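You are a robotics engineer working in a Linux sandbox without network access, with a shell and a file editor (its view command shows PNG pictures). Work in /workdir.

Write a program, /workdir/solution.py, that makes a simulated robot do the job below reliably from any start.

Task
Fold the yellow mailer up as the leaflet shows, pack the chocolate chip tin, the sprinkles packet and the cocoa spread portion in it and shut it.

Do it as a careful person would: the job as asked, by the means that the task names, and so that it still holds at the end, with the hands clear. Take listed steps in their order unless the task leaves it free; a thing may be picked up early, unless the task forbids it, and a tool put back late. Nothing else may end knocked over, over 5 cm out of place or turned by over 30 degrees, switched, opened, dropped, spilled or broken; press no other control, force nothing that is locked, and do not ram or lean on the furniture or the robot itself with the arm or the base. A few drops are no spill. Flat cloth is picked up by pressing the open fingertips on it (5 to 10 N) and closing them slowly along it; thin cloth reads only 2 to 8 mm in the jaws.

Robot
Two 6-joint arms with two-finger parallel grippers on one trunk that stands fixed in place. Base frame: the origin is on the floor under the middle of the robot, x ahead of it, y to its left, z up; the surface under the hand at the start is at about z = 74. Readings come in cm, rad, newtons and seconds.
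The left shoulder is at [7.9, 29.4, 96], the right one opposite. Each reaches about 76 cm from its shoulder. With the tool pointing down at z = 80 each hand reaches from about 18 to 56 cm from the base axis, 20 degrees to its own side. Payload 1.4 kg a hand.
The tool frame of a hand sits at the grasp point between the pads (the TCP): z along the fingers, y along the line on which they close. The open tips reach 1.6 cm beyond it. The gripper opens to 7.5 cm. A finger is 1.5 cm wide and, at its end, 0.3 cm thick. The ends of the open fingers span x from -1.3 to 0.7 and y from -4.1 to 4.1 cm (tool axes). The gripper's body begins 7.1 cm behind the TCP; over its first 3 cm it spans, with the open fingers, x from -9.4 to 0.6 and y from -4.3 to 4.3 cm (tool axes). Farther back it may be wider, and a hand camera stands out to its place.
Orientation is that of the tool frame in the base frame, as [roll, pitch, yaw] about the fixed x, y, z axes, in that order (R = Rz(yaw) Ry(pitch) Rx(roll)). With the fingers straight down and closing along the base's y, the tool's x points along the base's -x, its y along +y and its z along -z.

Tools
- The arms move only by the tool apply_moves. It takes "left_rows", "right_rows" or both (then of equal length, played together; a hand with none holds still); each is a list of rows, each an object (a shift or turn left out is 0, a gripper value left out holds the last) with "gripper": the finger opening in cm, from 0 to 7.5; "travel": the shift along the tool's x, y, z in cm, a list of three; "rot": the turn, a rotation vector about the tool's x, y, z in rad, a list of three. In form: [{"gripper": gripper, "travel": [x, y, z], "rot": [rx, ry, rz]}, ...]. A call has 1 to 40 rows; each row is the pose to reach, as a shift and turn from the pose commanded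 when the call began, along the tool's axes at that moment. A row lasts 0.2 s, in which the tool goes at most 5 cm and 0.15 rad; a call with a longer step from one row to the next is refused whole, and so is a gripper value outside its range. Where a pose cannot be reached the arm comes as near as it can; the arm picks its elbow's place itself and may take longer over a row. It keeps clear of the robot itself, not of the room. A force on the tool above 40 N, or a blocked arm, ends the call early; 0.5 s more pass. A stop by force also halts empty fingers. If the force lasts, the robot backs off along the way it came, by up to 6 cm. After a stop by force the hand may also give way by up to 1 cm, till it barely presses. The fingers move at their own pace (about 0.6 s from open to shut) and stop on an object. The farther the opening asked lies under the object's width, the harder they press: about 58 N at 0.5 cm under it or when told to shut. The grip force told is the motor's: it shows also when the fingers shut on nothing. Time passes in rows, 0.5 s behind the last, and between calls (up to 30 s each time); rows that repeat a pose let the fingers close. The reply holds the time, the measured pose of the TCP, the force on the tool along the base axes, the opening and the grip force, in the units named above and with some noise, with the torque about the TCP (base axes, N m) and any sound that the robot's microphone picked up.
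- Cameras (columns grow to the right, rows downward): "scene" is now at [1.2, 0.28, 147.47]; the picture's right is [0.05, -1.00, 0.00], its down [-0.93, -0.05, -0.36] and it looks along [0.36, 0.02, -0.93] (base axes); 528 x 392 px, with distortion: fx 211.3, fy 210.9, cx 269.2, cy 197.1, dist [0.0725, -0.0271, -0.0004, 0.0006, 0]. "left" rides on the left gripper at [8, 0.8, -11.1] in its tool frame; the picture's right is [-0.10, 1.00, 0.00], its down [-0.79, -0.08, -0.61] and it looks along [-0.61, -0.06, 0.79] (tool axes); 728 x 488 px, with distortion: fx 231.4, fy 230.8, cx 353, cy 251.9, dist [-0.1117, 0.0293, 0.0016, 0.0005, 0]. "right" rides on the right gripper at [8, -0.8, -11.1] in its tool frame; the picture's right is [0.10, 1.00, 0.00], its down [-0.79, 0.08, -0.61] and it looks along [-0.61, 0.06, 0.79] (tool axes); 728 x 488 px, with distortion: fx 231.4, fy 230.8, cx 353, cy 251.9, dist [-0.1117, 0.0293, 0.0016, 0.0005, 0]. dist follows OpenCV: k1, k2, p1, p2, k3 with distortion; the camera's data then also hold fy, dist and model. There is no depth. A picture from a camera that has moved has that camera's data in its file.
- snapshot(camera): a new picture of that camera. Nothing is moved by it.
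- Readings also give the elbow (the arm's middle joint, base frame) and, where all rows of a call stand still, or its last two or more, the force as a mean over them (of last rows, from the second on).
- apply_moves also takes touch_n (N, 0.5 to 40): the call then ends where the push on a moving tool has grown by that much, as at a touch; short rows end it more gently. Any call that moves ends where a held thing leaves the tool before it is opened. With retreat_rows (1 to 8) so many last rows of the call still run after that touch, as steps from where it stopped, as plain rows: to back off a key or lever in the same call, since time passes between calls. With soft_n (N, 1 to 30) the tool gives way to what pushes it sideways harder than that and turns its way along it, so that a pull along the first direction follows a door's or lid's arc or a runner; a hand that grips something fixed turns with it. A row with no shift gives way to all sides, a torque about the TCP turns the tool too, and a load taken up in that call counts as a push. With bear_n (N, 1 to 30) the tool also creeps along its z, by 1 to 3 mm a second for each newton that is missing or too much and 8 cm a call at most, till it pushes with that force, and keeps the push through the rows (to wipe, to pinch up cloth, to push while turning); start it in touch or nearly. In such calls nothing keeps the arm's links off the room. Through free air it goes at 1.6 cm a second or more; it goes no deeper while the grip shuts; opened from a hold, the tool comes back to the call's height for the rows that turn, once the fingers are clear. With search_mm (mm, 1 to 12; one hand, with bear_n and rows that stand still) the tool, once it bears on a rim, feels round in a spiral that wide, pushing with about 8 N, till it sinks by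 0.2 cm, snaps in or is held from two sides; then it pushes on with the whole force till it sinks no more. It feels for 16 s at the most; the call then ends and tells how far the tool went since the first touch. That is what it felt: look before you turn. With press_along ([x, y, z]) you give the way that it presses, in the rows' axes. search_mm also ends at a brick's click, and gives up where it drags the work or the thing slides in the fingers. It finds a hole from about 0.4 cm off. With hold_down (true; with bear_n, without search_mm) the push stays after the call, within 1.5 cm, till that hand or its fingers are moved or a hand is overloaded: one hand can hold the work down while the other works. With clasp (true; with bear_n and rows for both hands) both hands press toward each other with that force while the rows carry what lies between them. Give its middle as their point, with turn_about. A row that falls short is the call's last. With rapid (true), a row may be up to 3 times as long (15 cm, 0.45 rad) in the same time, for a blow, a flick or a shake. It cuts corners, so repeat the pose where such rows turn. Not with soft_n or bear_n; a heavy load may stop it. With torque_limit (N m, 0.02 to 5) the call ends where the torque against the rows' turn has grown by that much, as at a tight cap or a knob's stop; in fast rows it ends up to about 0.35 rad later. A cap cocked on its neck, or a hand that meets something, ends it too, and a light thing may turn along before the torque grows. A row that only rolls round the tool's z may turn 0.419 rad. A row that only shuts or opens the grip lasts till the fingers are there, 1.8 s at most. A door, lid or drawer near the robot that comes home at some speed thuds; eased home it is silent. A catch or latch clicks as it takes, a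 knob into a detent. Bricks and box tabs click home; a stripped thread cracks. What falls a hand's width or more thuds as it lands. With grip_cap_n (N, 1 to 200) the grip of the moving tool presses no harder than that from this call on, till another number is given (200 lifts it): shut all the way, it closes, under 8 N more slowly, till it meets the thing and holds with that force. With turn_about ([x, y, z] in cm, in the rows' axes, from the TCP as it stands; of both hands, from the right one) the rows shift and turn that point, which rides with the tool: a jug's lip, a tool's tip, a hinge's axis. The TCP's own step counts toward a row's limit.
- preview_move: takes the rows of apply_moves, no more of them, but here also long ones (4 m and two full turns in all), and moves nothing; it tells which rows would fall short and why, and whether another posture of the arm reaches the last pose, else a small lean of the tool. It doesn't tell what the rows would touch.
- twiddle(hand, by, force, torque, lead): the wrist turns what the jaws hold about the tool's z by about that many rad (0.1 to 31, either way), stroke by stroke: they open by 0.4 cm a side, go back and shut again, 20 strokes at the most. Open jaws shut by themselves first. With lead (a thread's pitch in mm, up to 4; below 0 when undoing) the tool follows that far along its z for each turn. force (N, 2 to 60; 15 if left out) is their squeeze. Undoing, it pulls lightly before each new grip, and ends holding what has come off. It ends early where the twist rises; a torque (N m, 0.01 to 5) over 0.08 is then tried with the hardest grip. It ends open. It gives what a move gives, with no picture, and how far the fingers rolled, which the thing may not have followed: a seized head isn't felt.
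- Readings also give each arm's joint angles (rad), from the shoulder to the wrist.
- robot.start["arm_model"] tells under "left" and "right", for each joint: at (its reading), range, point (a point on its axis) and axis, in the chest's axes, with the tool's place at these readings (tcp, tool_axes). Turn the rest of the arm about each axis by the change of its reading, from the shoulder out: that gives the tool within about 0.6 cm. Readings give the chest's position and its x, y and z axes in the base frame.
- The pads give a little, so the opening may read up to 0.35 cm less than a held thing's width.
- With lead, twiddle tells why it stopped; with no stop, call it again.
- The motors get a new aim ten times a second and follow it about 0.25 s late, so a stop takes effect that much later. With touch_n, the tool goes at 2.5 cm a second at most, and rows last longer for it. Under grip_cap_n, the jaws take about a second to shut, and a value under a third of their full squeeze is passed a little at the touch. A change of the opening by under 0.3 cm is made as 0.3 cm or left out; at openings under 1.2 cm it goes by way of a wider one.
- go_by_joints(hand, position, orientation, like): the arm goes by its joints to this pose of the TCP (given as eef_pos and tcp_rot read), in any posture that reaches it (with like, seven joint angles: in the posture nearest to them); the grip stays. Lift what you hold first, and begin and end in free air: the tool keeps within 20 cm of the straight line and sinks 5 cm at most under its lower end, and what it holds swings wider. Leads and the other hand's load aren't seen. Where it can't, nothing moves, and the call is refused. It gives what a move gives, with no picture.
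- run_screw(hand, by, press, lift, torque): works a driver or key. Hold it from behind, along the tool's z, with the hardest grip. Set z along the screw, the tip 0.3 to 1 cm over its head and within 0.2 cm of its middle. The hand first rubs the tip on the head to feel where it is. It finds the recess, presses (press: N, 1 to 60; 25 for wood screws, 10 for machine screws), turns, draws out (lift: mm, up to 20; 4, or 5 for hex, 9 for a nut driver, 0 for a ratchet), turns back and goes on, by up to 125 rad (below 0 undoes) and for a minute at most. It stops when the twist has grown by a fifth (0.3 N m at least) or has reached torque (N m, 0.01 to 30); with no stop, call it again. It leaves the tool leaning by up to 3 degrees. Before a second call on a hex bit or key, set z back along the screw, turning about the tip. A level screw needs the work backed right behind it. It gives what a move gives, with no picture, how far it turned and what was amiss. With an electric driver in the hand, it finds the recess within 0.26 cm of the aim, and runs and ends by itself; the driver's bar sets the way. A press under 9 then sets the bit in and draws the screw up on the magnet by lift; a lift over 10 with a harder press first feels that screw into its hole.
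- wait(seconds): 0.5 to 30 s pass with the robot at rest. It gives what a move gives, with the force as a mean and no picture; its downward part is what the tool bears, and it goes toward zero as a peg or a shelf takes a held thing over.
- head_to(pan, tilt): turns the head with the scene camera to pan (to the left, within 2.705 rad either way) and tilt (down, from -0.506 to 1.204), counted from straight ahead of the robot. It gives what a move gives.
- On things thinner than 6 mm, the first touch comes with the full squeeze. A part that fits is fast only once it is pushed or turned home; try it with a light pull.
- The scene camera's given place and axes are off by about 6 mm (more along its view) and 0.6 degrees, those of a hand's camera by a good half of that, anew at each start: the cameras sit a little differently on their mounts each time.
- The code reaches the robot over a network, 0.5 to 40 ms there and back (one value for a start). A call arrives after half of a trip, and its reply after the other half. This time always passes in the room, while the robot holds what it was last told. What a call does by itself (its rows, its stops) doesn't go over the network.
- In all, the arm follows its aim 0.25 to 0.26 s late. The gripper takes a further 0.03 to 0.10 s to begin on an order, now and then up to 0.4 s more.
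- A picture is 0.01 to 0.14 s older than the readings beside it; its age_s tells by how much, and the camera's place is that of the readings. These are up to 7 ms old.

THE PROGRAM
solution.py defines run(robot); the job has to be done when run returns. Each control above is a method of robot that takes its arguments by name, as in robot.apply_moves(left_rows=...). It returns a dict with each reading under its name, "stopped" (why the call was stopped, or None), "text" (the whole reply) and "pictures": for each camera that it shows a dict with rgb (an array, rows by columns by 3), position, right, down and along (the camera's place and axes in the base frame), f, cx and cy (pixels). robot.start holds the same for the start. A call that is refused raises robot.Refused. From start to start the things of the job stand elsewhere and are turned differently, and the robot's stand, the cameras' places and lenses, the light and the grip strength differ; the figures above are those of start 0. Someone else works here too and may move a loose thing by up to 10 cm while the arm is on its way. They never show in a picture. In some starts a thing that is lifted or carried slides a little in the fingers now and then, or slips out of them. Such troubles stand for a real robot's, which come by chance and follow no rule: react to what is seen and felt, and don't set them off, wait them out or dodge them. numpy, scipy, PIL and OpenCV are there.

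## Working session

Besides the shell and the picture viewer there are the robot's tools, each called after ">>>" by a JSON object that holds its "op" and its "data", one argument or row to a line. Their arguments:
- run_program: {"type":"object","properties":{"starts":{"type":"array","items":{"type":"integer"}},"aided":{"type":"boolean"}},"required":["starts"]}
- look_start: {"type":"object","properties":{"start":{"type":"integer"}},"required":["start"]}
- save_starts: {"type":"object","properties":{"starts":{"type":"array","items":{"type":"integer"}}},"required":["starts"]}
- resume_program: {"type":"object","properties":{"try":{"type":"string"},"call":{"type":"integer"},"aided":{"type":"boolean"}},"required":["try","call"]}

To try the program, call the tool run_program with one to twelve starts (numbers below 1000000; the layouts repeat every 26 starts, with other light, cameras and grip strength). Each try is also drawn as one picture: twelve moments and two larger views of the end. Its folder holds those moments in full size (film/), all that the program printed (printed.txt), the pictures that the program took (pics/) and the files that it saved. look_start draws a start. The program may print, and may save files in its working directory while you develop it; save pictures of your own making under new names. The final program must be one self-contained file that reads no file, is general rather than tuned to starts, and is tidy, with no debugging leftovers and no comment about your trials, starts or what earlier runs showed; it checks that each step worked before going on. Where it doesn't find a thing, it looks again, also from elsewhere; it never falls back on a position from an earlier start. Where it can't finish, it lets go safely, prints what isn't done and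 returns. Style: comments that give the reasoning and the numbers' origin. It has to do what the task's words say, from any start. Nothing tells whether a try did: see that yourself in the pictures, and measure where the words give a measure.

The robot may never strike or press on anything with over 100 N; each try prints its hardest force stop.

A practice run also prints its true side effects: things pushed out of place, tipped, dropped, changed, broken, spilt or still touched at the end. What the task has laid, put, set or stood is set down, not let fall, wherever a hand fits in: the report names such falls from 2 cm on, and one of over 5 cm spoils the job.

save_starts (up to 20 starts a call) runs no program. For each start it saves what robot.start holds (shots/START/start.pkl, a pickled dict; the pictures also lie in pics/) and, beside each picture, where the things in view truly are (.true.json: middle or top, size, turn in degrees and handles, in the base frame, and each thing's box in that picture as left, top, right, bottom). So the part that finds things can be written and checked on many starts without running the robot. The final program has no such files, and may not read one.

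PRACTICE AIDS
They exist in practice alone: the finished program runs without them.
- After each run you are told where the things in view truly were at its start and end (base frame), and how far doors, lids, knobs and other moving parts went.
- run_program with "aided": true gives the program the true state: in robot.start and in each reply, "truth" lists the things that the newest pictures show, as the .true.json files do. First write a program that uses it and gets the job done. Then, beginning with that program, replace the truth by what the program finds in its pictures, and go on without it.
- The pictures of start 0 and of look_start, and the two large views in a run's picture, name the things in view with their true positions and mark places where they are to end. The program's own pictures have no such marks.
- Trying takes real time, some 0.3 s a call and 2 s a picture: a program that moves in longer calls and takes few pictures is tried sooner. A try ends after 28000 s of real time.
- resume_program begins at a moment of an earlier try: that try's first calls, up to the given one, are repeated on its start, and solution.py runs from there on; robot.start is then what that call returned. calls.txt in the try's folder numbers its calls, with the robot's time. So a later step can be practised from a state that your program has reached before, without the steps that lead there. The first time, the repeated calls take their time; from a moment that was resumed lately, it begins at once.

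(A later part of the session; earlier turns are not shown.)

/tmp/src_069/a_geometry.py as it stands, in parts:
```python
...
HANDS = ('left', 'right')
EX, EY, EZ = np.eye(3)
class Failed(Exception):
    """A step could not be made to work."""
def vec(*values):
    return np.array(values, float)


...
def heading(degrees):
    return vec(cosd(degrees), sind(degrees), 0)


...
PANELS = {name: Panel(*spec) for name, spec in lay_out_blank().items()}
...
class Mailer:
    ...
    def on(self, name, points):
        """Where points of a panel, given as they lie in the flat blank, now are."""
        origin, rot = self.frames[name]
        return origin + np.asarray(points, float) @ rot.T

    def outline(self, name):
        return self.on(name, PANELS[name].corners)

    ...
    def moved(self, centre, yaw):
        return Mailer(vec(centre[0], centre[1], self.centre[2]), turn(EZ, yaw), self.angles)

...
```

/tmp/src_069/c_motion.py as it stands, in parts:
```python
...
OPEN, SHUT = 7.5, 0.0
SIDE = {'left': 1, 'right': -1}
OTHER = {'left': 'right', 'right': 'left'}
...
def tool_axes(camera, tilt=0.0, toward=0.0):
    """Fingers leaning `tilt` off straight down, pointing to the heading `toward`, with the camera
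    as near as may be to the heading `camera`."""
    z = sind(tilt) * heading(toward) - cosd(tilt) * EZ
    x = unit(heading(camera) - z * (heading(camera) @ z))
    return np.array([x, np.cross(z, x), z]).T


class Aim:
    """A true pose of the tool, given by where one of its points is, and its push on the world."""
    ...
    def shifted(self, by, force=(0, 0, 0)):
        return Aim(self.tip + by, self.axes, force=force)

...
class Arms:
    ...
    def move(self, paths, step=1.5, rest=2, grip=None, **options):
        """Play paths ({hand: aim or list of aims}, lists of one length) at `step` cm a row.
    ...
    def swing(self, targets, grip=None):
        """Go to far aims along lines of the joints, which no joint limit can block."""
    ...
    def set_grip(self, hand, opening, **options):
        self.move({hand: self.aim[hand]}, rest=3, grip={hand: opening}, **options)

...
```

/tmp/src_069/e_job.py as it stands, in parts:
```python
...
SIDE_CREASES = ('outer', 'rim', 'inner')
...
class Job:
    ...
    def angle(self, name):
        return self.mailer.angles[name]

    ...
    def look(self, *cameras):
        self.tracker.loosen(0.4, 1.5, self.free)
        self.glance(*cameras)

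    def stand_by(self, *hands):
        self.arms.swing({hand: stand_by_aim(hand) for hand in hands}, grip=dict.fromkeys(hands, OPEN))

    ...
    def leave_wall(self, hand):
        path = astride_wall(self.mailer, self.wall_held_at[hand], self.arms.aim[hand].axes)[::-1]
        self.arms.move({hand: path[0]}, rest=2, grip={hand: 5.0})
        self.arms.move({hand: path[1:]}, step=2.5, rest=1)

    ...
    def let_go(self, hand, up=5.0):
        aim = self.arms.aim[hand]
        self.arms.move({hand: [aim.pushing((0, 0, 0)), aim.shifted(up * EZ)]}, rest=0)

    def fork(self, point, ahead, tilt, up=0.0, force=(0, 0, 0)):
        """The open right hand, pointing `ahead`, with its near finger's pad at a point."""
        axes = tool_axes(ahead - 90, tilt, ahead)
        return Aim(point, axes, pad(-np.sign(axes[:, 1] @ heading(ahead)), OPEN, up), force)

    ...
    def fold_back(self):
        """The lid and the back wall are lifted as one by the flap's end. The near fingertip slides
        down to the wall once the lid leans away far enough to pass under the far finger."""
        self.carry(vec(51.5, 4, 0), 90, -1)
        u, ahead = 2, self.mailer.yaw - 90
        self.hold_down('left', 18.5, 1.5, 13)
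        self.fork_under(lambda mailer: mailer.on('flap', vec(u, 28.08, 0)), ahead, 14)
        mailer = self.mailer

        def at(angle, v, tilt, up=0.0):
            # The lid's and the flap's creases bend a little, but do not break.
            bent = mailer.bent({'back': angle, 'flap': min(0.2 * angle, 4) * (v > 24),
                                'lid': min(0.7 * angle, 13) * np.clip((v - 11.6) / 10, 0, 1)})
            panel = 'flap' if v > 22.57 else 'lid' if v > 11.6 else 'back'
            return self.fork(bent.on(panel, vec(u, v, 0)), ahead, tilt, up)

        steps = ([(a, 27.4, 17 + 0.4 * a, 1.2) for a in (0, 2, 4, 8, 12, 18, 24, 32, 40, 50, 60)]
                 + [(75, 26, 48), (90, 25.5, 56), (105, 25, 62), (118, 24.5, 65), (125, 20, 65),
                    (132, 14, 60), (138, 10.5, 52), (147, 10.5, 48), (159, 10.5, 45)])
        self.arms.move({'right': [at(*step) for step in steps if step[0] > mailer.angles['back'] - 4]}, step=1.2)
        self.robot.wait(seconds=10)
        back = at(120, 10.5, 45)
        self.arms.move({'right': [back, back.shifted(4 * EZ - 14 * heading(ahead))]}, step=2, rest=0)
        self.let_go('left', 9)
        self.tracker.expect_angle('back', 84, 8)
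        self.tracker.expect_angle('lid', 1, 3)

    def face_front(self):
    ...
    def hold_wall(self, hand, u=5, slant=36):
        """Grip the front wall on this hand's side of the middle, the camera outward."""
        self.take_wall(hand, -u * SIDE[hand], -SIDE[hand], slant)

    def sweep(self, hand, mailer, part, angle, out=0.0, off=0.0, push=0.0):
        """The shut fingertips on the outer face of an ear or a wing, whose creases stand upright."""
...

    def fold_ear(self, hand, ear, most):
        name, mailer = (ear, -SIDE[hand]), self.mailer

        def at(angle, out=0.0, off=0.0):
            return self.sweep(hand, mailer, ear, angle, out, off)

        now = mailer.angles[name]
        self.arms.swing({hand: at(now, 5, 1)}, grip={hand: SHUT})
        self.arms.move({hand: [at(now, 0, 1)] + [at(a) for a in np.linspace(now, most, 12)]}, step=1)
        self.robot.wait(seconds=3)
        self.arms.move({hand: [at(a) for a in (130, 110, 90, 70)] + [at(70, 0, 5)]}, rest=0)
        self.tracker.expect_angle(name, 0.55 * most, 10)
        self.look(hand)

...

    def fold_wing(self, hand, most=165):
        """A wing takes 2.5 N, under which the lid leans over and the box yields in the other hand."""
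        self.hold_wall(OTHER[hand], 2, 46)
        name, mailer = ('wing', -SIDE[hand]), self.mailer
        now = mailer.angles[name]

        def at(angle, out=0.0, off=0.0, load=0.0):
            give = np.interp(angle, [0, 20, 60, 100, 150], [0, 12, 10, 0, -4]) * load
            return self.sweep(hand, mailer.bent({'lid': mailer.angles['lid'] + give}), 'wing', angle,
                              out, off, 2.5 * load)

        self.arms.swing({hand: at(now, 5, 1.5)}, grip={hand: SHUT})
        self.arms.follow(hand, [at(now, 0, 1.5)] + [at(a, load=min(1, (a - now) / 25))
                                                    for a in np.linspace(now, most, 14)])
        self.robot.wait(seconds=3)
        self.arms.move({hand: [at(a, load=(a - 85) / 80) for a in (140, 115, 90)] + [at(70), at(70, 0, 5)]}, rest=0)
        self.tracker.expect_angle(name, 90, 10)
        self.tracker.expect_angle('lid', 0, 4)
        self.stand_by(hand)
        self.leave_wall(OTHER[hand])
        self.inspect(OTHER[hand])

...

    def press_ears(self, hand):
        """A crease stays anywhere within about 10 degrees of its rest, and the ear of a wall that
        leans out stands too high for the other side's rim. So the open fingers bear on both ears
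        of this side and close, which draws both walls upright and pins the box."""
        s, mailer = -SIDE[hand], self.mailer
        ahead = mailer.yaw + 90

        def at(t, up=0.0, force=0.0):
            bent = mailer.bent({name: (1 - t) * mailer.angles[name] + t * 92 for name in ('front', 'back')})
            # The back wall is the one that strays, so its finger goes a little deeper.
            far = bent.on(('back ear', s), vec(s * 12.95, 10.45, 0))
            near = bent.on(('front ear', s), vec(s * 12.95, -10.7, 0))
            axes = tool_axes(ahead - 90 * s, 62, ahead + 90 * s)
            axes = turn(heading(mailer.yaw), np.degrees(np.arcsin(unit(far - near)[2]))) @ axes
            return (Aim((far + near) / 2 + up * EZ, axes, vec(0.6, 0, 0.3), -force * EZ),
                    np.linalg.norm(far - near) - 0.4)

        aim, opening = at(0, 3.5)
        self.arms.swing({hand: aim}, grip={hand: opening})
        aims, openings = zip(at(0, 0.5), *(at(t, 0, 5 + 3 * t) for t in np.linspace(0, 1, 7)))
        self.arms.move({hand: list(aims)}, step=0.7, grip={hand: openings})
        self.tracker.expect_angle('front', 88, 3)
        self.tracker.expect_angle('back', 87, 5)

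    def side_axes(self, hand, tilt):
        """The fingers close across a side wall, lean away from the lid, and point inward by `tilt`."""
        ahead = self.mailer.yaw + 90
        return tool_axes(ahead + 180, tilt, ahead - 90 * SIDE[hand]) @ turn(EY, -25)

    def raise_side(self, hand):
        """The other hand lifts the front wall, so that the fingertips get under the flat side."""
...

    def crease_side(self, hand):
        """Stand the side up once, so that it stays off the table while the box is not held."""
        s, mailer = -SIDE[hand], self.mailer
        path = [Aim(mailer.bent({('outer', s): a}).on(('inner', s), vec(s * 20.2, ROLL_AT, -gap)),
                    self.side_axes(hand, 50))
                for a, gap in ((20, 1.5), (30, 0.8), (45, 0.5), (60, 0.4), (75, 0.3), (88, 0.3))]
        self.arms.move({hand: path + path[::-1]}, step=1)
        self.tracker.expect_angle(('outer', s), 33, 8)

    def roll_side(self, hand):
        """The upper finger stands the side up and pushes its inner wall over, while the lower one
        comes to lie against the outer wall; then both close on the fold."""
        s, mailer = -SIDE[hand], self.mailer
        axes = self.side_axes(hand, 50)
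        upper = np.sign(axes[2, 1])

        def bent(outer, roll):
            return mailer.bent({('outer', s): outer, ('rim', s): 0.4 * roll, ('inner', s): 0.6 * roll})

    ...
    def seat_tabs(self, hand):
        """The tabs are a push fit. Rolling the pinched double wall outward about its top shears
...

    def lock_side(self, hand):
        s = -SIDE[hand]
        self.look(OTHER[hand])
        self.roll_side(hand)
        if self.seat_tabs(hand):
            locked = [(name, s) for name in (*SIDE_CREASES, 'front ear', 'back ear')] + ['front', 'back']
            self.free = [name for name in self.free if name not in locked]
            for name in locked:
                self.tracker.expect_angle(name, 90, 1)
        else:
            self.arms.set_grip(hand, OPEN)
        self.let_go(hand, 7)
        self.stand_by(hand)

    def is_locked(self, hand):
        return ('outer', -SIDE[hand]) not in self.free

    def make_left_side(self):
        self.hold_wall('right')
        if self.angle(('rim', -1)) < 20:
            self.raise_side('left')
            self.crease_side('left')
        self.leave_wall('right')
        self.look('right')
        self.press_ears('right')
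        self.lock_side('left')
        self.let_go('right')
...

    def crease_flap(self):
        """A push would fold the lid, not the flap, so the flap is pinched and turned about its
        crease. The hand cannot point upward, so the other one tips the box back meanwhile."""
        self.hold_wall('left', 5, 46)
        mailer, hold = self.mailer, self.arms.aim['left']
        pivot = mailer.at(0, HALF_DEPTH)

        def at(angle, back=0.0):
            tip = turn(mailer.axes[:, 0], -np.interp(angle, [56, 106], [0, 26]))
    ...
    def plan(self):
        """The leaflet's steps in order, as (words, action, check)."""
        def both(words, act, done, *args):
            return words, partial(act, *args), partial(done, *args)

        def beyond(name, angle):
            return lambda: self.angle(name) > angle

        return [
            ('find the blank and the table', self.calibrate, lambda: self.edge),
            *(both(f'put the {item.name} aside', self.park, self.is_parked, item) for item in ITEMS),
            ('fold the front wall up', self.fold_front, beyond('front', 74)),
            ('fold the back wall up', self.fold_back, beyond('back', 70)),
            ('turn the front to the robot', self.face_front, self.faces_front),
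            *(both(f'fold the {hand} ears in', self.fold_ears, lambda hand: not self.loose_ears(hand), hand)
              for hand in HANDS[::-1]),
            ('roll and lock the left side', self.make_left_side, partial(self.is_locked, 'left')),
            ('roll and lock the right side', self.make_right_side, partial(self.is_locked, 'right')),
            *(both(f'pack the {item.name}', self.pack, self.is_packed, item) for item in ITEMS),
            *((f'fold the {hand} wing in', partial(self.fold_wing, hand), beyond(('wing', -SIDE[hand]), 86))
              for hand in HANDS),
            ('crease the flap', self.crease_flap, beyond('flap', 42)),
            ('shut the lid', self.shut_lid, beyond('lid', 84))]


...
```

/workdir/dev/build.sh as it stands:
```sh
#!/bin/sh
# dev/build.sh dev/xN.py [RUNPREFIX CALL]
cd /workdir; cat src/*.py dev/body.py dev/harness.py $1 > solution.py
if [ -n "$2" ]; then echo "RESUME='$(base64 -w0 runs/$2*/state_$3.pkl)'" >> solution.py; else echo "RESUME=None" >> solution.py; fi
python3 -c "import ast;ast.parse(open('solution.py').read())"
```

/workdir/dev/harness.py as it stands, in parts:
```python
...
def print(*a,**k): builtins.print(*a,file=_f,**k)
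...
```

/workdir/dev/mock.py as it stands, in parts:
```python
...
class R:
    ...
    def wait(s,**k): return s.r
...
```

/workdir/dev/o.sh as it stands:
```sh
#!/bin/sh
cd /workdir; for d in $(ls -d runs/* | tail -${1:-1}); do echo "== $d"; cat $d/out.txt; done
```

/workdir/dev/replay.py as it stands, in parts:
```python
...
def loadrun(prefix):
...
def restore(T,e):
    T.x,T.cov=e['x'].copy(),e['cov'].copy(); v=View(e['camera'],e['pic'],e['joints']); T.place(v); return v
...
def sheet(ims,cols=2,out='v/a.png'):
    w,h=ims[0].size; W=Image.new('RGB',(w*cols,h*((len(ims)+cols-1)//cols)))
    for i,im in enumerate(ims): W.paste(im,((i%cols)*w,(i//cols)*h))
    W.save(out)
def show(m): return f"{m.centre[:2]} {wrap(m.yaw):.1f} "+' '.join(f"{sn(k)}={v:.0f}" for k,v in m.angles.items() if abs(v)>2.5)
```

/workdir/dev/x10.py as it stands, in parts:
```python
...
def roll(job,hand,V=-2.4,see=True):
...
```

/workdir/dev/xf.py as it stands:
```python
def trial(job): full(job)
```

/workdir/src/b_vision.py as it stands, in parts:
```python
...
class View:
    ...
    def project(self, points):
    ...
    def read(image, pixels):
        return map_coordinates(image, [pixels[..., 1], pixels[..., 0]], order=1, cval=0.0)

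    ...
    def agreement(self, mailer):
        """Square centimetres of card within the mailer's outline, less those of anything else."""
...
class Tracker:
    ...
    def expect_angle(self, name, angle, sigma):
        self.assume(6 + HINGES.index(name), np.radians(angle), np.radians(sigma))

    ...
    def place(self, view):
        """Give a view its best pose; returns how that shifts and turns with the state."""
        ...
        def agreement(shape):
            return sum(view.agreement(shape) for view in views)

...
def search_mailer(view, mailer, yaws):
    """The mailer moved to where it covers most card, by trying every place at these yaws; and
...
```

```bash
cd /workdir && python3 - <<'E'
s=open('src/e_job.py').read()
def cut(a,b,new=''):
    global s
    i=s.index(a); j=s.index(b,i); s=s[:i]+new+s[j:]
def rep(a,b):
    global s
    assert s.count(a)==1,a
    s=s.replace(a,b)
rep("""            return self.fork(bent.on(panel, vec(u, v, 0)), ahead, tilt, up)
""","""            # From 140 degrees on, the ears bear on the side walls and have to flex.
            push = np.interp(angle, [140, 155], [0, 10]) * bent.frames['back'][1][:, 2]
            return self.fork(bent.on(panel, vec(u, v, 0)), ahead, tilt, up, push)
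""")
rep("""        self.tracker.expect_angle('back', 84, 8)
        self.tracker.expect_angle('lid', 1, 3)
""","""        self.tracker.expect_angle('back', 87, 8)
        for name in ('lid', ('back ear', 1), ('back ear', -1)):
            self.tracker.expect_angle(name, 0, 5)
""")
cut("    def fold_ear(self","    def fold_wing(self",'''    def fold_ear(self, hand, ear, most=160):
        """An ear springs back to 0.57 of its fold. The back wall gives way to the push."""
        name, mailer = (ear, -SIDE[hand]), self.mailer
        now, back = mailer.angles[name], mailer.angles['back']

        def at(angle, out=0.0, off=0.0):
            leaning = mailer.bent({'back': np.interp(angle, [90, 150], [back, 66])})
            return self.sweep(hand, leaning, ear, angle, out, off)

        self.arms.swing({hand: at(now, 5, 1)}, grip={hand: SHUT})
        self.arms.move({hand: [at(now, 0, 1)] + [at(a) for a in np.linspace(now, most, 12)]}, step=1)
        self.robot.wait(seconds=3)
        self.arms.move({hand: [at(a) for a in (135, 110, 90, 70)] + [at(70, 0, 5)]}, rest=0)
        self.tracker.expect_angle(name, 88, 10)
        self.tracker.expect_angle('back', back - 5, 10)
        self.look(hand)

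    def loose_ears(self, hand, least=78):
        return [ear for ear in ('front ear', 'back ear') if self.angle((ear, -SIDE[hand])) < least]

    def fold_ears(self, hand):
        self.hold_wall(OTHER[hand])
        for ear in self.loose_ears(hand):
            self.fold_ear(hand, ear)
        self.stand_by(hand)
        self.leave_wall(OTHER[hand])

''')
cut("    def press_ears(self","    def side_axes(self",'''    def draw_back_wall(self, hand):
        """Folding its ears leaves the back wall leaning out. Under 84 degrees they stand too high
        for a side to roll over them, so the wall is drawn upright by one of them."""
        s, mailer = -SIDE[hand], self.mailer
        ahead, now = mailer.yaw + 90, mailer.angles['back']

        def at(angle, press=0.0):
            return Aim(mailer.bent({'back': angle}).on(('back ear', s), vec(s * 12, 8.8, 0)),
                       tool_axes(ahead + 180, angle - 47, ahead), force=-press * EZ)

        self.arms.swing({hand: at(now).shifted(5 * EZ)}, grip={hand: 4.0})
        self.arms.move({hand: at(now)}, rest=1)
        self.arms.set_grip(hand, SHUT)
        self.arms.move({hand: [at(a, 3) for a in np.linspace(now, 93, 4)] + [at(88)]}, step=0.5)
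        self.arms.set_grip(hand, 3.0)
        self.arms.move({hand: at(88).shifted(6 * EZ - 2 * heading(ahead))}, rest=0)
        self.tracker.expect_angle('back', 86, 6)
        self.look(hand)

''')
cut("    def crease_side(self","    def roll_side(self")
cut("    def lock_side(self","    def crease_flap(self",'''    def lock_side(self, hand):
        s, holder = -SIDE[hand], OTHER[hand]
        if 'back' in self.free:
            self.draw_back_wall(holder)
        self.hold_wall(holder)
        if self.angle(('rim', s)) + self.angle(('inner', s)) < 30:
            self.raise_side(hand)
        self.look(holder)
        if self.angle('back') < 82:
            raise Failed('the back wall leans out')
        self.roll_side(hand)
        if self.seat_tabs(hand):
            locked = [(name, s) for name in (*SIDE_CREASES, 'front ear', 'back ear')] + ['front', 'back']
            self.free = [name for name in self.free if name not in locked]
            for name in locked:
                self.tracker.expect_angle(name, 90, 1)
        else:
            self.arms.set_grip(hand, OPEN)
        self.let_go(hand, 7)
        self.stand_by(hand)
        self.leave_wall(holder)

    def is_locked(self, hand):
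        return ('outer', -SIDE[hand]) not in self.free

''')
cut("            ('roll and lock the left side'","            *(both(f'pack the","""            *(both(f'roll and lock the {hand} side', self.lock_side, self.is_locked, hand) for hand in HANDS),
""")
open('src/e_job.py','w').write(s)
E
cat dev/mock.py | head -60; python3 dev/mock.py 4 9 2>&1 | tail -8
```

```text
# smoke test: python3 dev/mock.py START..   (kinematic robot, vision stubbed)
import pickle,glob,json,sys,traceback
for f in sorted(glob.glob('src/*.py')): exec(compile(open(f).read(),f,'exec'))
class R:
    class Refused(Exception): pass
    def __init__(s,n):
        s.start=pickle.load(open(f'shots/{n}/start.pkl','rb')); s.r=dict(s.start,text='click click',stopped=None); s.n=0; s.w=None
    def apply_moves(s,**k):
        s.n+=1
        for h in HANDS:
            if h+'_rows' in k:
                q=np.zeros(7); q[Kinematics.JOINTS]=job.arms.goal[h]; s.r[h+'_joint angles']=q
                assert all(0<=r.get('gripper',0)<=7.5 for r in k[h+'_rows'])
                s.r[h+'_width']=max(k[h+'_rows'][-1].get('gripper',s.r[h+'_width']),s.w or 0)
        return s.r
    def snapshot(s,camera): return s.start
    def wait(s,**k): return s.r
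Tracker.fit=Tracker.survey=Tracker.find_fingertips=lambda *a:None
for n in sys.argv[1:]:
    tr={x['name']:x for f in glob.glob(f'shots/{n}/pics/*.true.json') for x in (lambda j:j if isinstance(j,list) else j['things'])(json.load(open(f)))}
    where={it.name:(vec(*tr[it.name]['centre'][:2],74),tr[it.name]['yaw']) for it in ITEMS}
    search_mailer=lambda v,m,y:(m,1); find_item=lambda v,it,*a:where[it.name]
    job=Job(R(n)); out=[]
    def slide(c,y,f=job.slide):
        p=job.plan_slide(job.mailer,c,y); f(c,y); (a,_),(b,_)=p.values(); d=bearing(a[-1]-b[-1])-bearing(a[0]-b[0]); m=job.mailer
        job.tracker.expect_pose(a[-1]+turn(EZ,d)@(m.centre-a[0]),m.yaw+d,1,1); out.append('s')
    def bg(it,p,y,tp,f=job.best_grasp):
        r=f(it,p,y,tp)
        if sys._getframe(1).f_code.co_name=='pick_up' and r: job.robot.w=r[3]; job.cur=(it,y-r[2]); out.append(f'{it.name[:4]}:{r[1]}/{wrap(r[2]):.0f}/{r[3]}')
        return r
    def sd(h,aim,z,f=job.set_down):
        f(h,aim,z); p=aim.p+aim.axes@GRASP; where[job.cur[0].name]=(vec(*p[:2],74),job.cur[1]+bearing(-aim.axes[:,0])); job.robot.w=None; out.append(f'>{p[0]:.0f},{p[1]:.0f}')
    job.slide,job.best_grasp,job.set_down=slide,bg,sd
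    for i,(w,act,done) in enumerate(job.plan()):
        try:
            if not done(): act()
            if i==0: m=tr['yellow mailer']; job.tracker.expect_pose(m['centre'],m['yaw'],1,1)
            job.take_stock()
        except Failed as e: out.append(f'\n   FAIL {w}: {e} {[f.name for f in traceback.extract_tb(e.__traceback__)][1:-1]}\n')
    print(n,round(job.edge),job.robot.n,*out)
4 25 290 choc:30/-2/5.0 >50,-41 spri:30/-60/4.0 >46,-41 coco:30/-52/4.2 >42,41 s choc:30/5/5.0 >42,-0 spri:30/-15/4.0 >42,-5 coco:30/15/4.2 >42,5
9 40 300 choc:45/2/5.0 >46,-41 spri:30/64/4.0 >46,-41 coco:45/-58/4.2 >46,41 s s s s choc:30/5/5.0 >45,-0 spri:30/-15/4.0 >45,-5 coco:30/15/4.2 >45,5
```

```bash
cd /workdir && sh dev/build.sh dev/xf.py; df -h . | tail -1
```

```text
/dev/vda        252G  1.9G   80G   3% /
```

>>> {"op": "run_program", "data": {
  "starts": [14,4,9],
  "aided": true
}}

```text
start 14: the program ran to its end; ended at 303 s after 151 calls; force stops 0; side effects: none; picture: runs/070_start14/film.png
truly, at the start (base frame, cm): yellow mailer middle [41.3, 7.1, 74.1], turned -93.0 degrees; chocolate chip tin middle [46.7, -20.6, 75.1], turned -16.0 degrees; yellow mailer inside top [41.7, 7.0, 74.2], turned -93.0 degrees; sprinkles packet middle [63.5, -26.5, 75.0], turned 45.0 degrees; cocoa spread portion middle [65.9, 34.0, 74.9], turned 125.0 degrees; yellow mailer left front ear middle [33.4, 19.2, 74.1], turned to -0.0 degrees (shut 90.0, open 0.0); yellow mailer left outer wall middle [41.9, 19.6, 74.1], turned to -0.0 degrees (shut 90.0, open 0.0); yellow mailer left wall top middle [42.0, 22.9, 74.1], turned to 0.0 degrees (shut 90.0, open 0.0); yellow mailer left inner wall middle [42.2, 26.1, 74.1], turned to 0.0 degrees (shut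 90.0, open 0.0); yellow mailer front wall middle [32.8, 7.4, 74.1], turned to 0.0 degrees (shut 90.0, open 0.0); yellow mailer right front ear middle [32.4, -4.4, 74.1], turned to -0.0 degrees (shut 90.0, open 0.0); yellow mailer right inner wall middle [40.5, -11.9, 74.1], turned to 0.0 degrees (shut 90.0, open 0.0); yellow mailer right wall top middle [40.6, -8.8, 74.1], turned to 0.0 degrees (shut 90.0, open 0.0); yellow mailer right outer wall middle [40.8, -5.5, 74.1], turned to -0.0 degrees (shut 90.0, open 0.0); yellow mailer left back ear middle [50.3, 18.5, 74.1], turned to 0.0 degrees (shut 90.0, open 0.0); yellow mailer back wall middle [49.9, 6.7, 74.1], turned to -0.0 degrees (shut 90.0, open 0.0)
truly, at the end (base frame, cm): yellow mailer middle [51.2, 3.5, 74.1], turned 90.0 degrees; chocolate chip tin middle [45.9, -41.5, 75.1], turned -30.0 degrees; sprinkles packet middle [37.6, -41.7, 75.0], turned 75.0 degrees; cocoa spread portion middle [46.4, 40.9, 74.9], turned 104.0 degrees; yellow mailer right lid wing middle [47.1, 14.5, 85.6], turned to 0.3 degrees (shut 90.0, open 0.0); yellow mailer right inner wall middle [51.2, 22.5, 74.1], turned to 0.2 degrees (shut 90.0, open 0.0); yellow mailer right back ear middle [44.8, 15.0, 77.1], turned to -27.4 degrees (shut 90.0, open 0.0); yellow mailer right wall top middle [51.2, 19.3, 74.1], turned to -0.2 degrees (shut 90.0, open 0.0); hand tracker middle [65.8, -50.5, 80.2], turned -90.0 degrees; yellow mailer right outer wall middle [51.2, 16.1, 74.1], turned to 0.0 degrees (shut 90.0, open 0.0); yellow mailer left lid wing middle [47.1, -7.5, 85.6], turned to 0.2 degrees (shut 90.0, open 0.0); yellow mailer left inner wall middle [51.1, -15.5, 74.1], turned to 0.1 degrees (shut 90.0, open 0.0);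 red tracker dock middle [65.8, -50.5, 76.9], turned -90.0 degrees; yellow mailer tuck flap middle [48.2, 3.5, 93.6], turned to 1.1 degrees (shut 90.0, open 0.0); yellow mailer left back ear middle [44.8, -8.1, 77.1], turned to -27.4 degrees (shut 90.0, open 0.0); yellow mailer left wall top middle [51.1, -12.4, 74.1], turned to -0.0 degrees (shut 90.0, open 0.0)
truly, parts that move: yellow mailer left front ear turns from 90 (shut) to 0 (open) degrees: -0 at the start, -4.5 to -0 on the way, -1 at the end; yellow mailer left outer wall turns from 90 (shut) to 0 (open) degrees: -0 at the start, -0 to 0.2 on the way, 0.1 at the end; yellow mailer left wall top turns from 90 (shut) to 0 (open) degrees: 0 at the start, 0 to 0 on the way, -0 at the end; yellow mailer left inner wall turns from 90 (shut) to 0 (open) degrees: 0 at the start, 0 to 0.1 on the way, 0.1 at the end; yellow mailer front wall turns from 90 (shut) to 0 (open) degrees: 0 at the start, 0 to 139.9 on the way, 65.3 at the end; yellow mailer right front ear turns from 90 (shut) to 0 (open) degrees: -0 at the start, -4.5 to -0 on the way, -1 at the end; yellow mailer right inner wall turns from 90 (shut) to 0 (open) degrees: 0 at the start, 0 to 0.3 on the way, 0.2 at the end; yellow mailer right wall top turns from 90 (shut) to 0 (open) degrees: 0 at the start, -0.2 to 0 on the way, -0.2 at the end

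start 4: the program ran to its end; ended at 935 s after 462 calls; force stops 0; side effects: none; picture: runs/070_start4/film.png
truly, at the start (base frame, cm): yellow mailer middle [42.9, 2.3, 74.1], turned -93.0 degrees; chocolate chip tin middle [49.0, -20.5, 75.1], turned -142.0 degrees; yellow mailer inside top [43.3, 2.3, 74.2], turned -93.0 degrees; sprinkles packet middle [42.1, -30.5, 75.0], turned 30.0 degrees; cocoa spread portion middle [40.4, 35.2, 74.9], turned -142.0 degrees; yellow mailer right front ear middle [33.8, -9.0, 74.1], turned to -0.0 degrees (shut 90.0, open 0.0); yellow mailer right wall top middle [42.0, -13.5, 74.1], turned to 0.0 degrees (shut 90.0, open 0.0); yellow mailer right outer wall middle [42.2, -10.2, 74.1], turned to -0.0 degrees (shut 90.0, open 0.0); yellow mailer right inner wall middle [41.8, -16.6, 74.1], turned to 0.0 degrees (shut 90.0, open 0.0); yellow mailer left front ear middle [35.1, 14.6, 74.1], turned to -0.0 degrees (shut 90.0, open 0.0); yellow mailer front wall middle [34.3, 2.8, 74.1], turned to 0.0 degrees (shut 90.0, open 0.0); yellow mailer left outer wall middle [43.6, 14.9, 74.1], turned to -0.0 degrees (shut 90.0, open 0.0); yellow mailer left wall top middle [43.8, 18.2, 74.1], turned to 0.0 degrees (shut 90.0, open 0.0); yellow mailer left inner wall middle [44.0, 21.3, 74.1], turned to 0.0 degrees (shut 90.0, open 0.0); yellow mailer right back ear middle [50.7, -9.9, 74.1], turned to 0.0 degrees (shut 90.0, open 0.0); yellow mailer back wall middle [51.5, 1.9, 74.1], turned to -0.0 degrees (shut 90.0, open 0.0)
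truly, at the end (base frame, cm): yellow mailer middle [37.6, 3.8, 74.1], turned -93.0 degrees; chocolate chip tin middle [40.5, 2.4, 75.3], turned -161.0 degrees; yellow mailer inside top [38.0, 3.8, 74.2], turned -93.0 degrees; sprinkles packet middle [39.4, -2.2, 75.2], turned 87.0 degrees; cocoa spread portion middle [40.5, 8.6, 75.1], turned -93.0 degrees; yellow mailer left lid wing middle [39.2, 12.2, 84.2], turned to 98.5 degrees (shut 90.0, open 0.0); yellow mailer left wall top middle [38.1, 13.2, 80.1], turned to 88.0 degrees (shut 90.0, open 0.0); yellow mailer left outer wall middle [38.1, 13.4, 77.1], turned to 89.6 degrees (shut 90.0, open 0.0); spacer ring middle [33.8, 71.0, 75.1], turned -90.0 degrees; yellow mailer left inner wall middle [38.1, 12.9, 77.2], turned to 91.7 degrees (shut 90.0, open 0.0); hand tracker middle [60.8, -60.5, 80.2], turned -90.0 degrees; yellow mailer tuck flap middle [35.8, 3.9, 90.7], turned to 48.0 degrees (shut 90.0, open 0.0); yellow mailer right lid wing middle [38.2, -4.8, 84.2], turned to 93.6 degrees (shut 90.0, open 0.0); yellow mailer right wall top middle [37.1, -5.5, 80.1], turned to 88.7 degrees (shut 90.0, open 0.0); red tracker dock middle [60.8, -60.5, 76.9], turned -90.0 degrees; yellow mailer lid middle [40.8, 3.7, 85.0], turned to 26.4 degrees (shut 90.0, open 0.0)
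truly, parts that move: yellow mailer right front ear turns from 90 (shut) to 0 (open) degrees: -0 at the start, -8.7 to 160.6 on the way, 89.5 at the end; yellow mailer right wall top turns from 90 (shut) to 0 (open) degrees: 0 at the start, -0.3 to 101.1 on the way, 88.7 at the end; yellow mailer right outer wall turns from 90 (shut) to 0 (open) degrees: -0 at the start, -0.6 to 90.4 on the way, 89.6 at the end; yellow mailer right inner wall turns from 90 (shut) to 0 (open) degrees: 0 at the start, 0 to 105.4 on the way, 91.1 at the end; yellow mailer left front ear turns from 90 (shut) to 0 (open) degrees: -0 at the start, -8.7 to 151.1 on the way, 89.5 at the end; yellow mailer front wall turns from 90 (shut) to 0 (open) degrees: 0 at the start, 0 to 142.1 on the way, 90.7 at the end; yellow mailer left outer wall turns from 90 (shut) to 0 (open) degrees: -0 at the start, -0 to 90.4 on the way, 89.6 at the end; yellow mailer left wall top turns from 90 (shut) to 0 (open) degrees: 0 at the start, -0.1 to 101.5 on the way, 88 at the end

start 9: the program ran to its end; ended at 320 s after 171 calls; force stops 0; side effects: none; picture: runs/070_start9/film.png
truly, at the start (base frame, cm): yellow mailer middle [53.5, 5.2, 74.1], turned 39.0 degrees; chocolate chip tin middle [64.8, -13.2, 75.1], turned 2.0 degrees; yellow mailer inside top [53.2, 5.5, 74.2], turned 39.0 degrees; sprinkles packet middle [47.8, -22.1, 75.0], turned -26.0 degrees; cocoa spread portion middle [61.6, 29.9, 74.9], turned -148.0 degrees; yellow mailer left lid wing middle [34.0, 11.6, 74.1], turned to 0.0 degrees (shut 90.0, open 0.0); yellow mailer lid middle [42.6, 18.4, 74.1], turned to -0.0 degrees (shut 90.0, open 0.0); yellow mailer tuck flap middle [37.5, 24.8, 74.1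], turned to 0.0 degrees (shut 90.0, open 0.0); yellow mailer left inner wall middle [38.7, -6.8, 74.1], turned to -0.0 degrees (shut 90.0, open 0.0); yellow mailer back wall middle [48.0, 11.9, 74.1], turned to -0.0 degrees (shut 90.0, open 0.0); yellow mailer left wall top middle [41.2, -4.8, 74.1], turned to -0.0 degrees (shut 90.0, open 0.0); yellow mailer left back ear middle [39.0, 4.2, 74.1], turned to 0.0 degrees (shut 90.0, open 0.0); yellow mailer left front ear middle [49.6, -8.8, 74.1], turned to -0.0 degrees (shut 90.0, open 0.0); yellow mailer left outer wall middle [43.7, -2.8, 74.1], turned to -0.0 degrees (shut 90.0, open 0.0); yellow mailer right lid wing middle [51.1, 25.5, 74.1], turned to 0.0 degrees (shut 90.0, open 0.0); yellow mailer right back ear middle [57.3, 19.2, 74.1], turned to 0.0 degrees (shut 90.0, open 0.0)
truly, at the end (base frame, cm): yellow mailer middle [51.5, -0.1, 74.1], turned -83.0 degrees; chocolate chip tin middle [47.9, -40.5, 75.1], turned -4.0 degrees; yellow mailer inside top [51.9, 0.0, 74.2], turned -83.0 degrees; sprinkles packet middle [56.9, -39.9, 75.0], turned -100.0 degrees; cocoa spread portion middle [47.0, 40.8, 74.9], turned -75.0 degrees; yellow mailer left inner wall middle [49.1, 18.8, 74.1], turned to 0.1 degrees (shut 90.0, open 0.0); yellow mailer right front ear middle [45.1, -12.8, 75.7], turned to 0.0 degrees (shut 90.0, open 0.0); yellow mailer right inner wall middle [53.9, -18.9, 74.1], turned to 0.1 degrees (shut 90.0, open 0.0); yellow mailer left wall top middle [49.5, 15.7, 74.1], turned to -0.0 degrees (shut 90.0, open 0.0); yellow mailer left front ear middle [42.2, 10.7, 75.7], turned to 0.1 degrees (shut 90.0, open 0.0); yellow mailer right wall top middle [53.5, -15.8, 74.1], turned to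 -0.1 degrees (shut 90.0, open 0.0); yellow mailer left outer wall middle [49.9, 12.4, 74.1], turned to 0.1 degrees (shut 90.0, open 0.0); yellow mailer right outer wall middle [53.1, -12.6, 74.1], turned to 0.0 degrees (shut 90.0, open 0.0); spacer ring middle [48.8, 76.0, 75.1], turned -90.0 degrees
truly, parts that move: yellow mailer left lid wing turns from 90 (shut) to 0 (open) degrees: 0 at the start, 0 to 0.1 on the way, 0 at the end; yellow mailer lid turns from 90 (shut) to 0 (open) degrees: -0 at the start, -0 to 0.1 on the way, -0 at the end; yellow mailer tuck flap turns from 90 (shut) to 0 (open) degrees: 0 at the start, 0 to 0 on the way, 0 at the end; yellow mailer left inner wall turns from 90 (shut) to 0 (open) degrees: -0 at the start, -0 to 0.1 on the way, 0.1 at the end; yellow mailer back wall turns from 90 (shut) to 0 (open) degrees: -0 at the start, -0.2 to -0 on the way, 0 at the end; yellow mailer left wall top turns from 90 (shut) to 0 (open) degrees: -0 at the start, -0.1 to -0 on the way, -0 at the end; yellow mailer left back ear turns from 90 (shut) to 0 (open) degrees: 0 at the start, 0 to 0.1 on the way, 0.1 at the end; yellow mailer left front ear turns from 90 (shut) to 0 (open) degrees: -0 at the start, -0 to 0.1 on the way, 0.1 at the end
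```

```bash
cd /workdir; sh dev/o.sh 3
```

```text
== runs/070_start14
0 #22 t42 find blank and table (41.3,7.1)-93 e0.4/1 
1 #40 t71 put chocolate chip tin aside (41.3,7.1)-93 e0.4/1   at[45.9, -41.5, 75.1] -30.0 t0
2 #58 t103 put sprinkles packet aside (41.3,7.1)-93 e0.3/1   at[37.6, -41.7, 75.0] 75.0 t0
3 #77 t134 put cocoa spread portion aside (41.3,7.1)-93 e0.4/1   at[46.4, 40.9, 74.9] 104.0 t0
4 #99 t190 fold front wall up (40.0,0.5)-90 e0.4/0 front=83?
5 #139 t291 fold back wall up (51.2,3.5)90 e0.5/0 front=65/69? be-=-27/-6 back=97? be+=-27/-6
   TROUBLE #139 turn the front to the robot the front wall is out of reach ['face_front']
   AGAIN #145 turn the front to the robot (51.2,3.5)90 e0.5/0 front=65? be-=-27/-7 back=97? be+=-27/-7
   TROUBLE #145 turn the front to the robot the front wall is out of reach ['face_front']
6 #151 t303 turn front to robot (51.2,3.5)90 e0.5/0 front=65? be-=-27/-7 back=97? be+=-27/-7
Traceback (most recent call last):
  File "solution.py", line 1806, in run
    try: trial(job)
  File "solution.py", line 1861, in trial
    def trial(job): full(job)
  File "solution.py", line 1841, in full
    try: job.achieve(act2,done,tries)
  File "solution.py", line 1052, in achieve
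    raise Failed(trouble)
<run_path>.Failed: the front wall is out of reach

== runs/070_start4
0 #22 t39 find blank and table (42.9,2.3)-93 e0.4/-1 
1 #40 t67 put chocolate chip tin aside (42.9,2.4)-93 e0.5/-1   at[49.5, -41.3, 75.1] -156.0 t0
2 #57 t98 put sprinkles packet aside (42.9,2.4)-93 e0.5/-1   at[39.5, -41.2, 75.0] 76.0 t0
3 #76 t128 put cocoa spread portion aside (42.9,2.4)-93 e0.5/-1   at[45.5, 41.3, 74.9] -74.0 t0
4 #106 t200 fold front wall up (35.1,0.2)-89 e0.4/-0 front=84?
5 #151 t303 fold back wall up (51.5,4.0)90 e0.4/0 front=69/71? be+=-25/-6 back=96? be-=-25/-6?
6 #180 t353 turn front to robot (42.4,0.0)-89 e0.4/-1 front=84? be+=-25/-16? back=88? be-=-25/-9?
7 #201 t405 fold right ears in (42.4,0.0)-89 e0.4/-0 fe+=92? front=85? be+=99? back=79? be-=-22/-19?
8 #222 t460 fold left ears in (41.9,0.3)-89 e0.3/-0 fe+=92/95 fe-=86 front=85? be+=99? back=69? be-=88/92?
   ! 243 None ['heard: click, click']
9 #253 t526 roll and lock left side (42.2,0.8)-90 e0.3/-1 fe+=92 be+=90/94?
   ! 266 None ['heard: click, click']
10 #276 t581 roll and lock right side (42.6,0.7)-90 e0.4/-0 
11 #294 t616 pack chocolate chip tin (42.6,0.7)-90 e0.4/-0   in[ 0.2 -1.   1.2] -65 t0
12 #315 t653 pack sprinkles packet (42.6,0.7)-90 e0.5/-0   in[ 5.4 -0.7  1.1] -179 t0
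13 #339 t698 pack cocoa spread portion (42.4,1.0)-91 e0.3/-0   in[-5.5 -0.7  1. ] 0 t0
14 #370 t756 fold left wing in (42.0,1.0)-92 e0.2/-0 w-=99
15 #401 t812 fold right wing in (41.9,1.1)-91 e0.4/0 w-=99 w+=94
16 #420 t865 crease flap (41.7,1.2)-91 e0.2/0 w-=99 w+=94/96 flap=53/121?
   ! 455 stopped in row 6 (right hand): the held thing left the tool; the commanded pose is now the measured one ['stopped in row 6 (right hand): the held thing left the tool; the commanded pose is now the measured one']
   TROUBLE #455 shut the lid stopped in row 6 (right hand): the held thing left the tool; the commanded pose is now the measured one ['shut_lid', 'let_go', 'move']
17 #462 t935 shut lid (37.6,3.8)-93 e4.8/2 w-=98 lid=26/1 w+=94 flap=48/113  in[1.2 3.  1.2] -68 t0  in[5.9 2.1 1.1] -180 t0  in[-4.9  2.6  1. ] 0 t0
  File "solution.py", line 1841, in full
    try: job.achieve(act2,done,tries)
  File "solution.py", line 1050, in achieve
    self.take_stock()
  File "solution.py", line 1011, in take_stock
    self.tracker.survey(self.locate(), self.free)
  File "solution.py", line 1004, in locate
    raise Failed('the mailer is not in view')
<run_path>.Failed: the mailer is not in view

== runs/070_start9
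0 #22 t40 find blank and table (53.5,5.2)39 e0.8/0 
   TROUBLE #33 put the chocolate chip tin aside the fingers missed the chocolate chip tin ['park']
   AGAIN #40 put the chocolate chip tin aside (53.5,5.2)39 e0.8/0   at[64.8, -12.5, 75.1] 7.0 t0
1 #63 t98 put chocolate chip tin aside (53.5,5.2)39 e0.8/0   at[47.9, -40.5, 75.1] -4.0 t0
2 #86 t136 put sprinkles packet aside (53.5,5.2)39 e0.9/0   at[56.9, -39.9, 75.0] -100.0 t0
3 #105 t166 put cocoa spread portion aside (53.5,5.2)39 e0.9/0   at[47.0, 40.8, 74.9] -75.0 t0
   AGAIN #153 fold the front wall up (51.1,-0.1)-85 e0.8/0 front=34?
4 #171 t320 fold front wall up (51.5,-0.1)-83 e0.8/0 front=35?
Traceback (most recent call last):
  File "solution.py", line 1806, in run
    try: trial(job)
  File "solution.py", line 1861, in trial
    def trial(job): full(job)
  File "solution.py", line 1841, in full
    try: job.achieve(act2,done,tries)
  File "solution.py", line 1052, in achieve
    raise Failed(trouble)
<run_path>.Failed: it did not work
```

```bash
cd /workdir && cat > /tmp/r4.py <<'E'
exec(open('dev/replay.py').read())
T,log=loadrun('070_start4')
idx={e['n']:i for i,e in enumerate(log)}; print([ (e['n'],e['camera'][0]) for e in log[-14:]])
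ims=[]
def crop(v,m,R=70,S=3,names=None):
    c0=v.project(m.centre+8*EZ).astype(int); x0,y0=min(max(c0[0]-R,0),v.size[0]-2*R),min(max(c0[1]-R,0),v.size[1]-2*R)
    im=cv2.resize(v.rgb[y0:y0+2*R,x0:x0+2*R],None,fx=S,fy=S,interpolation=cv2.INTER_CUBIC)
    for n in names or PANELS:
        px=(v.project(m.outline(n))-(x0,y0)+.5)*S-.5; cv2.polylines(im,[np.round(px*16).astype(np.int32)],True,(255,0,255),1,cv2.LINE_AA,4)
    return Image.fromarray(im).resize((400,400)).rotate(0 if v.camera=='scene' else 180)
for n in (418,460):
    i0=idx[n]; vs=[restore(T,log[i]) for i in range(i0,i0+3)]
    e=log[i0+2]; m=T.mailer().bent(e['ang']).moved(np.array(e['pose'][0])+(T.mailer().centre-e['pose'][0])*(n==418),e['pose'][1])
    for v in vs:
        T.place(v); ims.append(crop(v,m,70 if v.camera=='scene' else 110,3,['lid','flap']))
        print(v.camera,[round(v.agreement(m.bent({'flap':a}))) for a in range(0,121,15)])
sheet(ims,3)
E
python3 /tmp/r4.py
```

```text
[(372, 'l'), (397, 'l'), (399, 's'), (400, 'l'), (401, 'r'), (403, 'l'), (418, 's'), (419, 'l'), (420, 'r'), (422, 'r'), (423, 's'), (460, 's'), (461, 'l'), (462, 'r')]
scene [142, 172, 209, 222, 222, 222, 222, 222, 222]
left [428, 474, 541, 617, 631, 616, 617, 631, 640]
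right [455, 510, 584, 670, 691, 671, 676, 695, 707]
scene [188, 203, 203, 204, 204, 204, 204, 203, 203]
left [449, 524, 536, 548, 555, 553, 554, 546, 532]
right [716, 741, 741, 741, 741, 723, 719, 727, 738]
```

View /workdir/v/a.png

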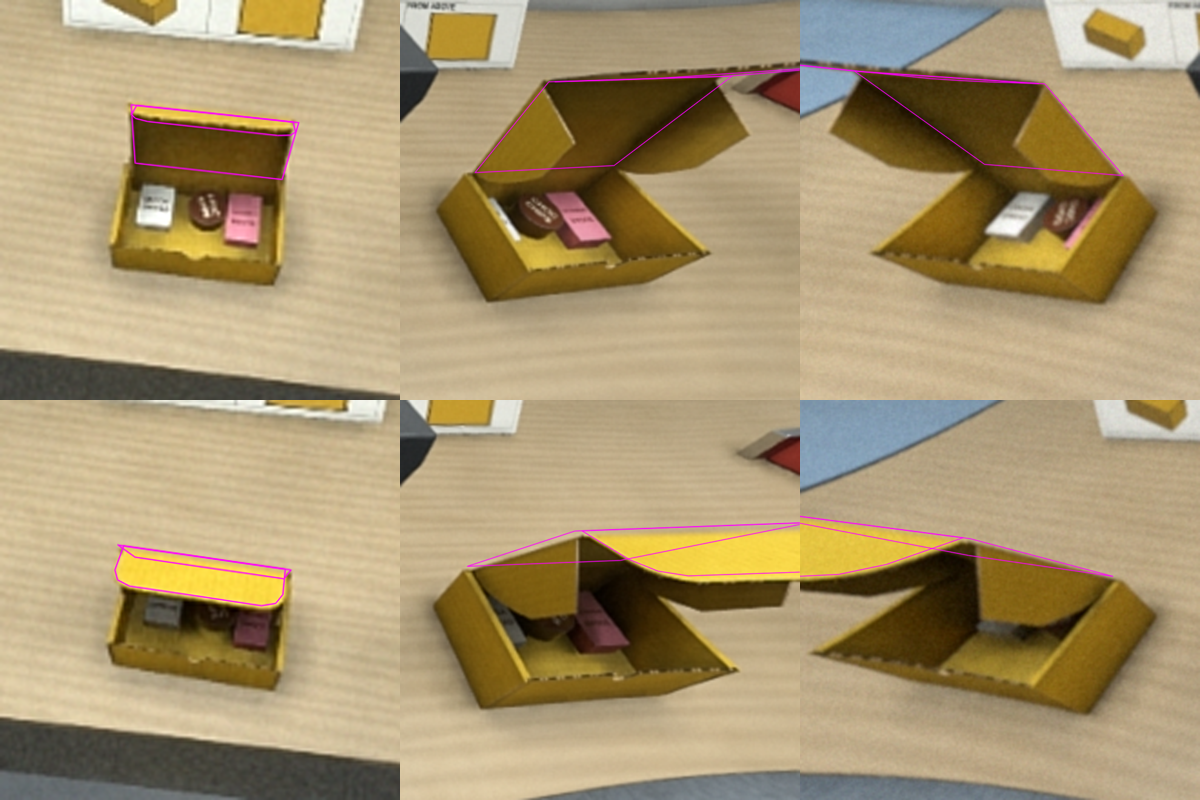

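```bash
cd /workdir && cat >> dev/replay.py <<'E'
def crop(v,m,R=70,names=None,at=None,size=400):
    S=size/(2*R); c0=v.project(m.centre+6*EZ if at is None else at).astype(int); x0,y0=min(max(c0[0]-R,0),v.size[0]-2*R),min(max(c0[1]-R,0),v.size[1]-2*R)
    im=cv2.resize(v.rgb[y0:y0+2*R,x0:x0+2*R],(size,size),interpolation=cv2.INTER_CUBIC)
    for n in PANELS if names is None else names:
        c=m.outline(n); P=np.concatenate([np.linspace(a,b,8) for a,b in zip(c,np.roll(c,-1,0))])
        px=(v.project(P)-(x0,y0)+.5)*S-.5; cv2.polylines(im,[np.round(px.clip(-1e4,1e4)*16).astype(np.int32)],True,(255,0,255),1,cv2.LINE_AA,4)
    return Image.fromarray(im).rotate(0 if v.camera=='scene' else 180)
E
cat > /tmp/r5.py <<'E'
exec(open('dev/replay.py').read())
T,log=loadrun('070_start4')
v=restore(T,log[-3]); m=T.mailer(); print(show(m))
f,s=search_mailer(v,m,m.yaw+np.arange(-40,41,4)); print(show(f),s)
f,s=search_mailer(v,f,f.yaw+np.arange(-4,5,2)); print(show(f),s)
T,log=loadrun('070_start9'); ims=[]
for i,e in enumerate(log[:-1]):
    if e['n']>105:
        v=restore(T,e); T.x=log[i+1]['x']; m=T.mailer(); print(i,e['n'],e['camera'],e['pose'],round(e['ang']['front']),show(m))
E
python3 /tmp/r5.py; grep -n "" runs/070_start9/calls.txt | sed -n 136,152p | cut -c1-150
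```

```text
[41.56  1.17] -91.3 front=90 back=89 flap=113 fe+=90 be+=90 w+=95 o+=88 t+=89 i+=89 fe-=90 be-=90 w-=99 o-=89 t-=88 i-=89
[28.5  4. ] -91.3 front=90 back=89 flap=113 fe+=90 be+=90 w+=95 o+=88 t+=89 i+=89 fe-=90 be-=90 w-=99 o-=89 t-=88 i-=89 0.1255664
[33.5  4. ] -93.3 front=90 back=89 flap=113 fe+=90 be+=90 w+=95 o+=88 t+=89 i+=89 fe-=90 be-=90 w-=99 o-=89 t-=88 i-=89 0.28757372
30 109 scene ([56.4, -5.3, 74.1], 37.0, 0) 0 [52.64  5.28] 39.4 
31 110 left ([56.4, -5.3, 74.1], 37.0, 0) 0 [52.64  5.28] 39.4 
32 111 right ([56.4, -5.3, 74.1], 37.0, 0) 0 [55.7  -5.05] 37.8 
33 115 scene ([48.7, -6.4, 74.1], -13.0, 0) 0 [55.7  -5.05] 37.8 
34 116 left ([48.7, -6.4, 74.1], -13.0, 0) 0 [55.7  -5.05] 37.8 
35 117 right ([48.7, -6.4, 74.1], -13.0, 0) 0 [48.06 -6.08] -12.5 be-=-3
36 121 scene ([45.2, -1.6, 74.1], -78.0, 0) 0 [48.06 -6.08] -12.5 be-=-3
37 122 left ([45.2, -1.6, 74.1], -78.0, 0) 0 [48.06 -6.08] -12.5 be-=-3
38 123 right ([45.2, -1.6, 74.1], -78.0, 0) 0 [44.66 -1.37] -77.9 
39 127 scene ([49.5, -0.5, 74.1], -85.0, 0) 0 [44.66 -1.37] -77.9 
40 128 left ([49.5, -0.5, 74.1], -85.0, 0) 0 [44.66 -1.37] -77.9 
41 129 right ([49.5, -0.5, 74.1], -85.0, 0) 0 [48.83 -0.21] -85.0 
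42 133 scene ([50.3, -0.2, 74.1], -89.0, 0) 0 [48.83 -0.21] -85.0 
43 134 left ([50.3, -0.2, 74.1], -89.0, 0) 0 [48.83 -0.21] -85.0 
44 135 right ([50.3, -0.2, 74.1], -89.0, 0) 0 [49.59  0.1 ] -88.6 front=-3
45 139 right ([50.3, -0.2, 74.1], -89.0, 0) 0 [49.42 -0.1 ] -88.2 front=-3
46 145 right ([50.3, -0.2, 74.1], -89.0, 0) 0 [49.53 -0.13] -88.2 front=83
47 151 scene ([51.1, -0.1, 74.1], -85.0, 0) 34 [49.53 -0.13] -88.2 front=83
48 152 left ([51.1, -0.1, 74.1], -85.0, 0) 34 [49.53 -0.13] -88.2 front=83
49 153 right ([51.1, -0.1, 74.1], -85.0, 0) 34 [50.29  0.07] -84.6 front=33
50 157 right ([51.1, -0.1, 74.1], -85.0, 0) 34 [50.24 -0.06] -84.1 front=35
51 163 right ([51.1, -0.1, 74.1], -85.0, 0) 34 [50.22 -0.06] -84.2 front=83
52 169 scene ([51.5, -0.1, 74.1], -83.0, 0) 35 [50.22 -0.06] -84.2 front=83
53 170 left ([51.5, -0.1, 74.1], -83.0, 0) 35 [50.22 -0.06] -84.2 front=83
136:136 237.8 s apply_moves
137:137 240.4 s apply_moves
138:138 245.1 s apply_moves
139:139 245.2 s snapshot
140:140 247.8 s apply_moves
141:141 248.7 s apply_moves
142:142 249.6 s apply_moves
143:143 250.6 s apply_moves
144:144 251.5 s apply_moves
145:145 251.5 s snapshot
146:146 256.7 s apply_moves
147:147 267.2 s wait
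148:148 270.2 s apply_moves
149:149 272.7 s apply_moves
150:150 277.3 s apply_moves
151:151 277.3 s snapshot
152:152 277.4 s snapshot
```

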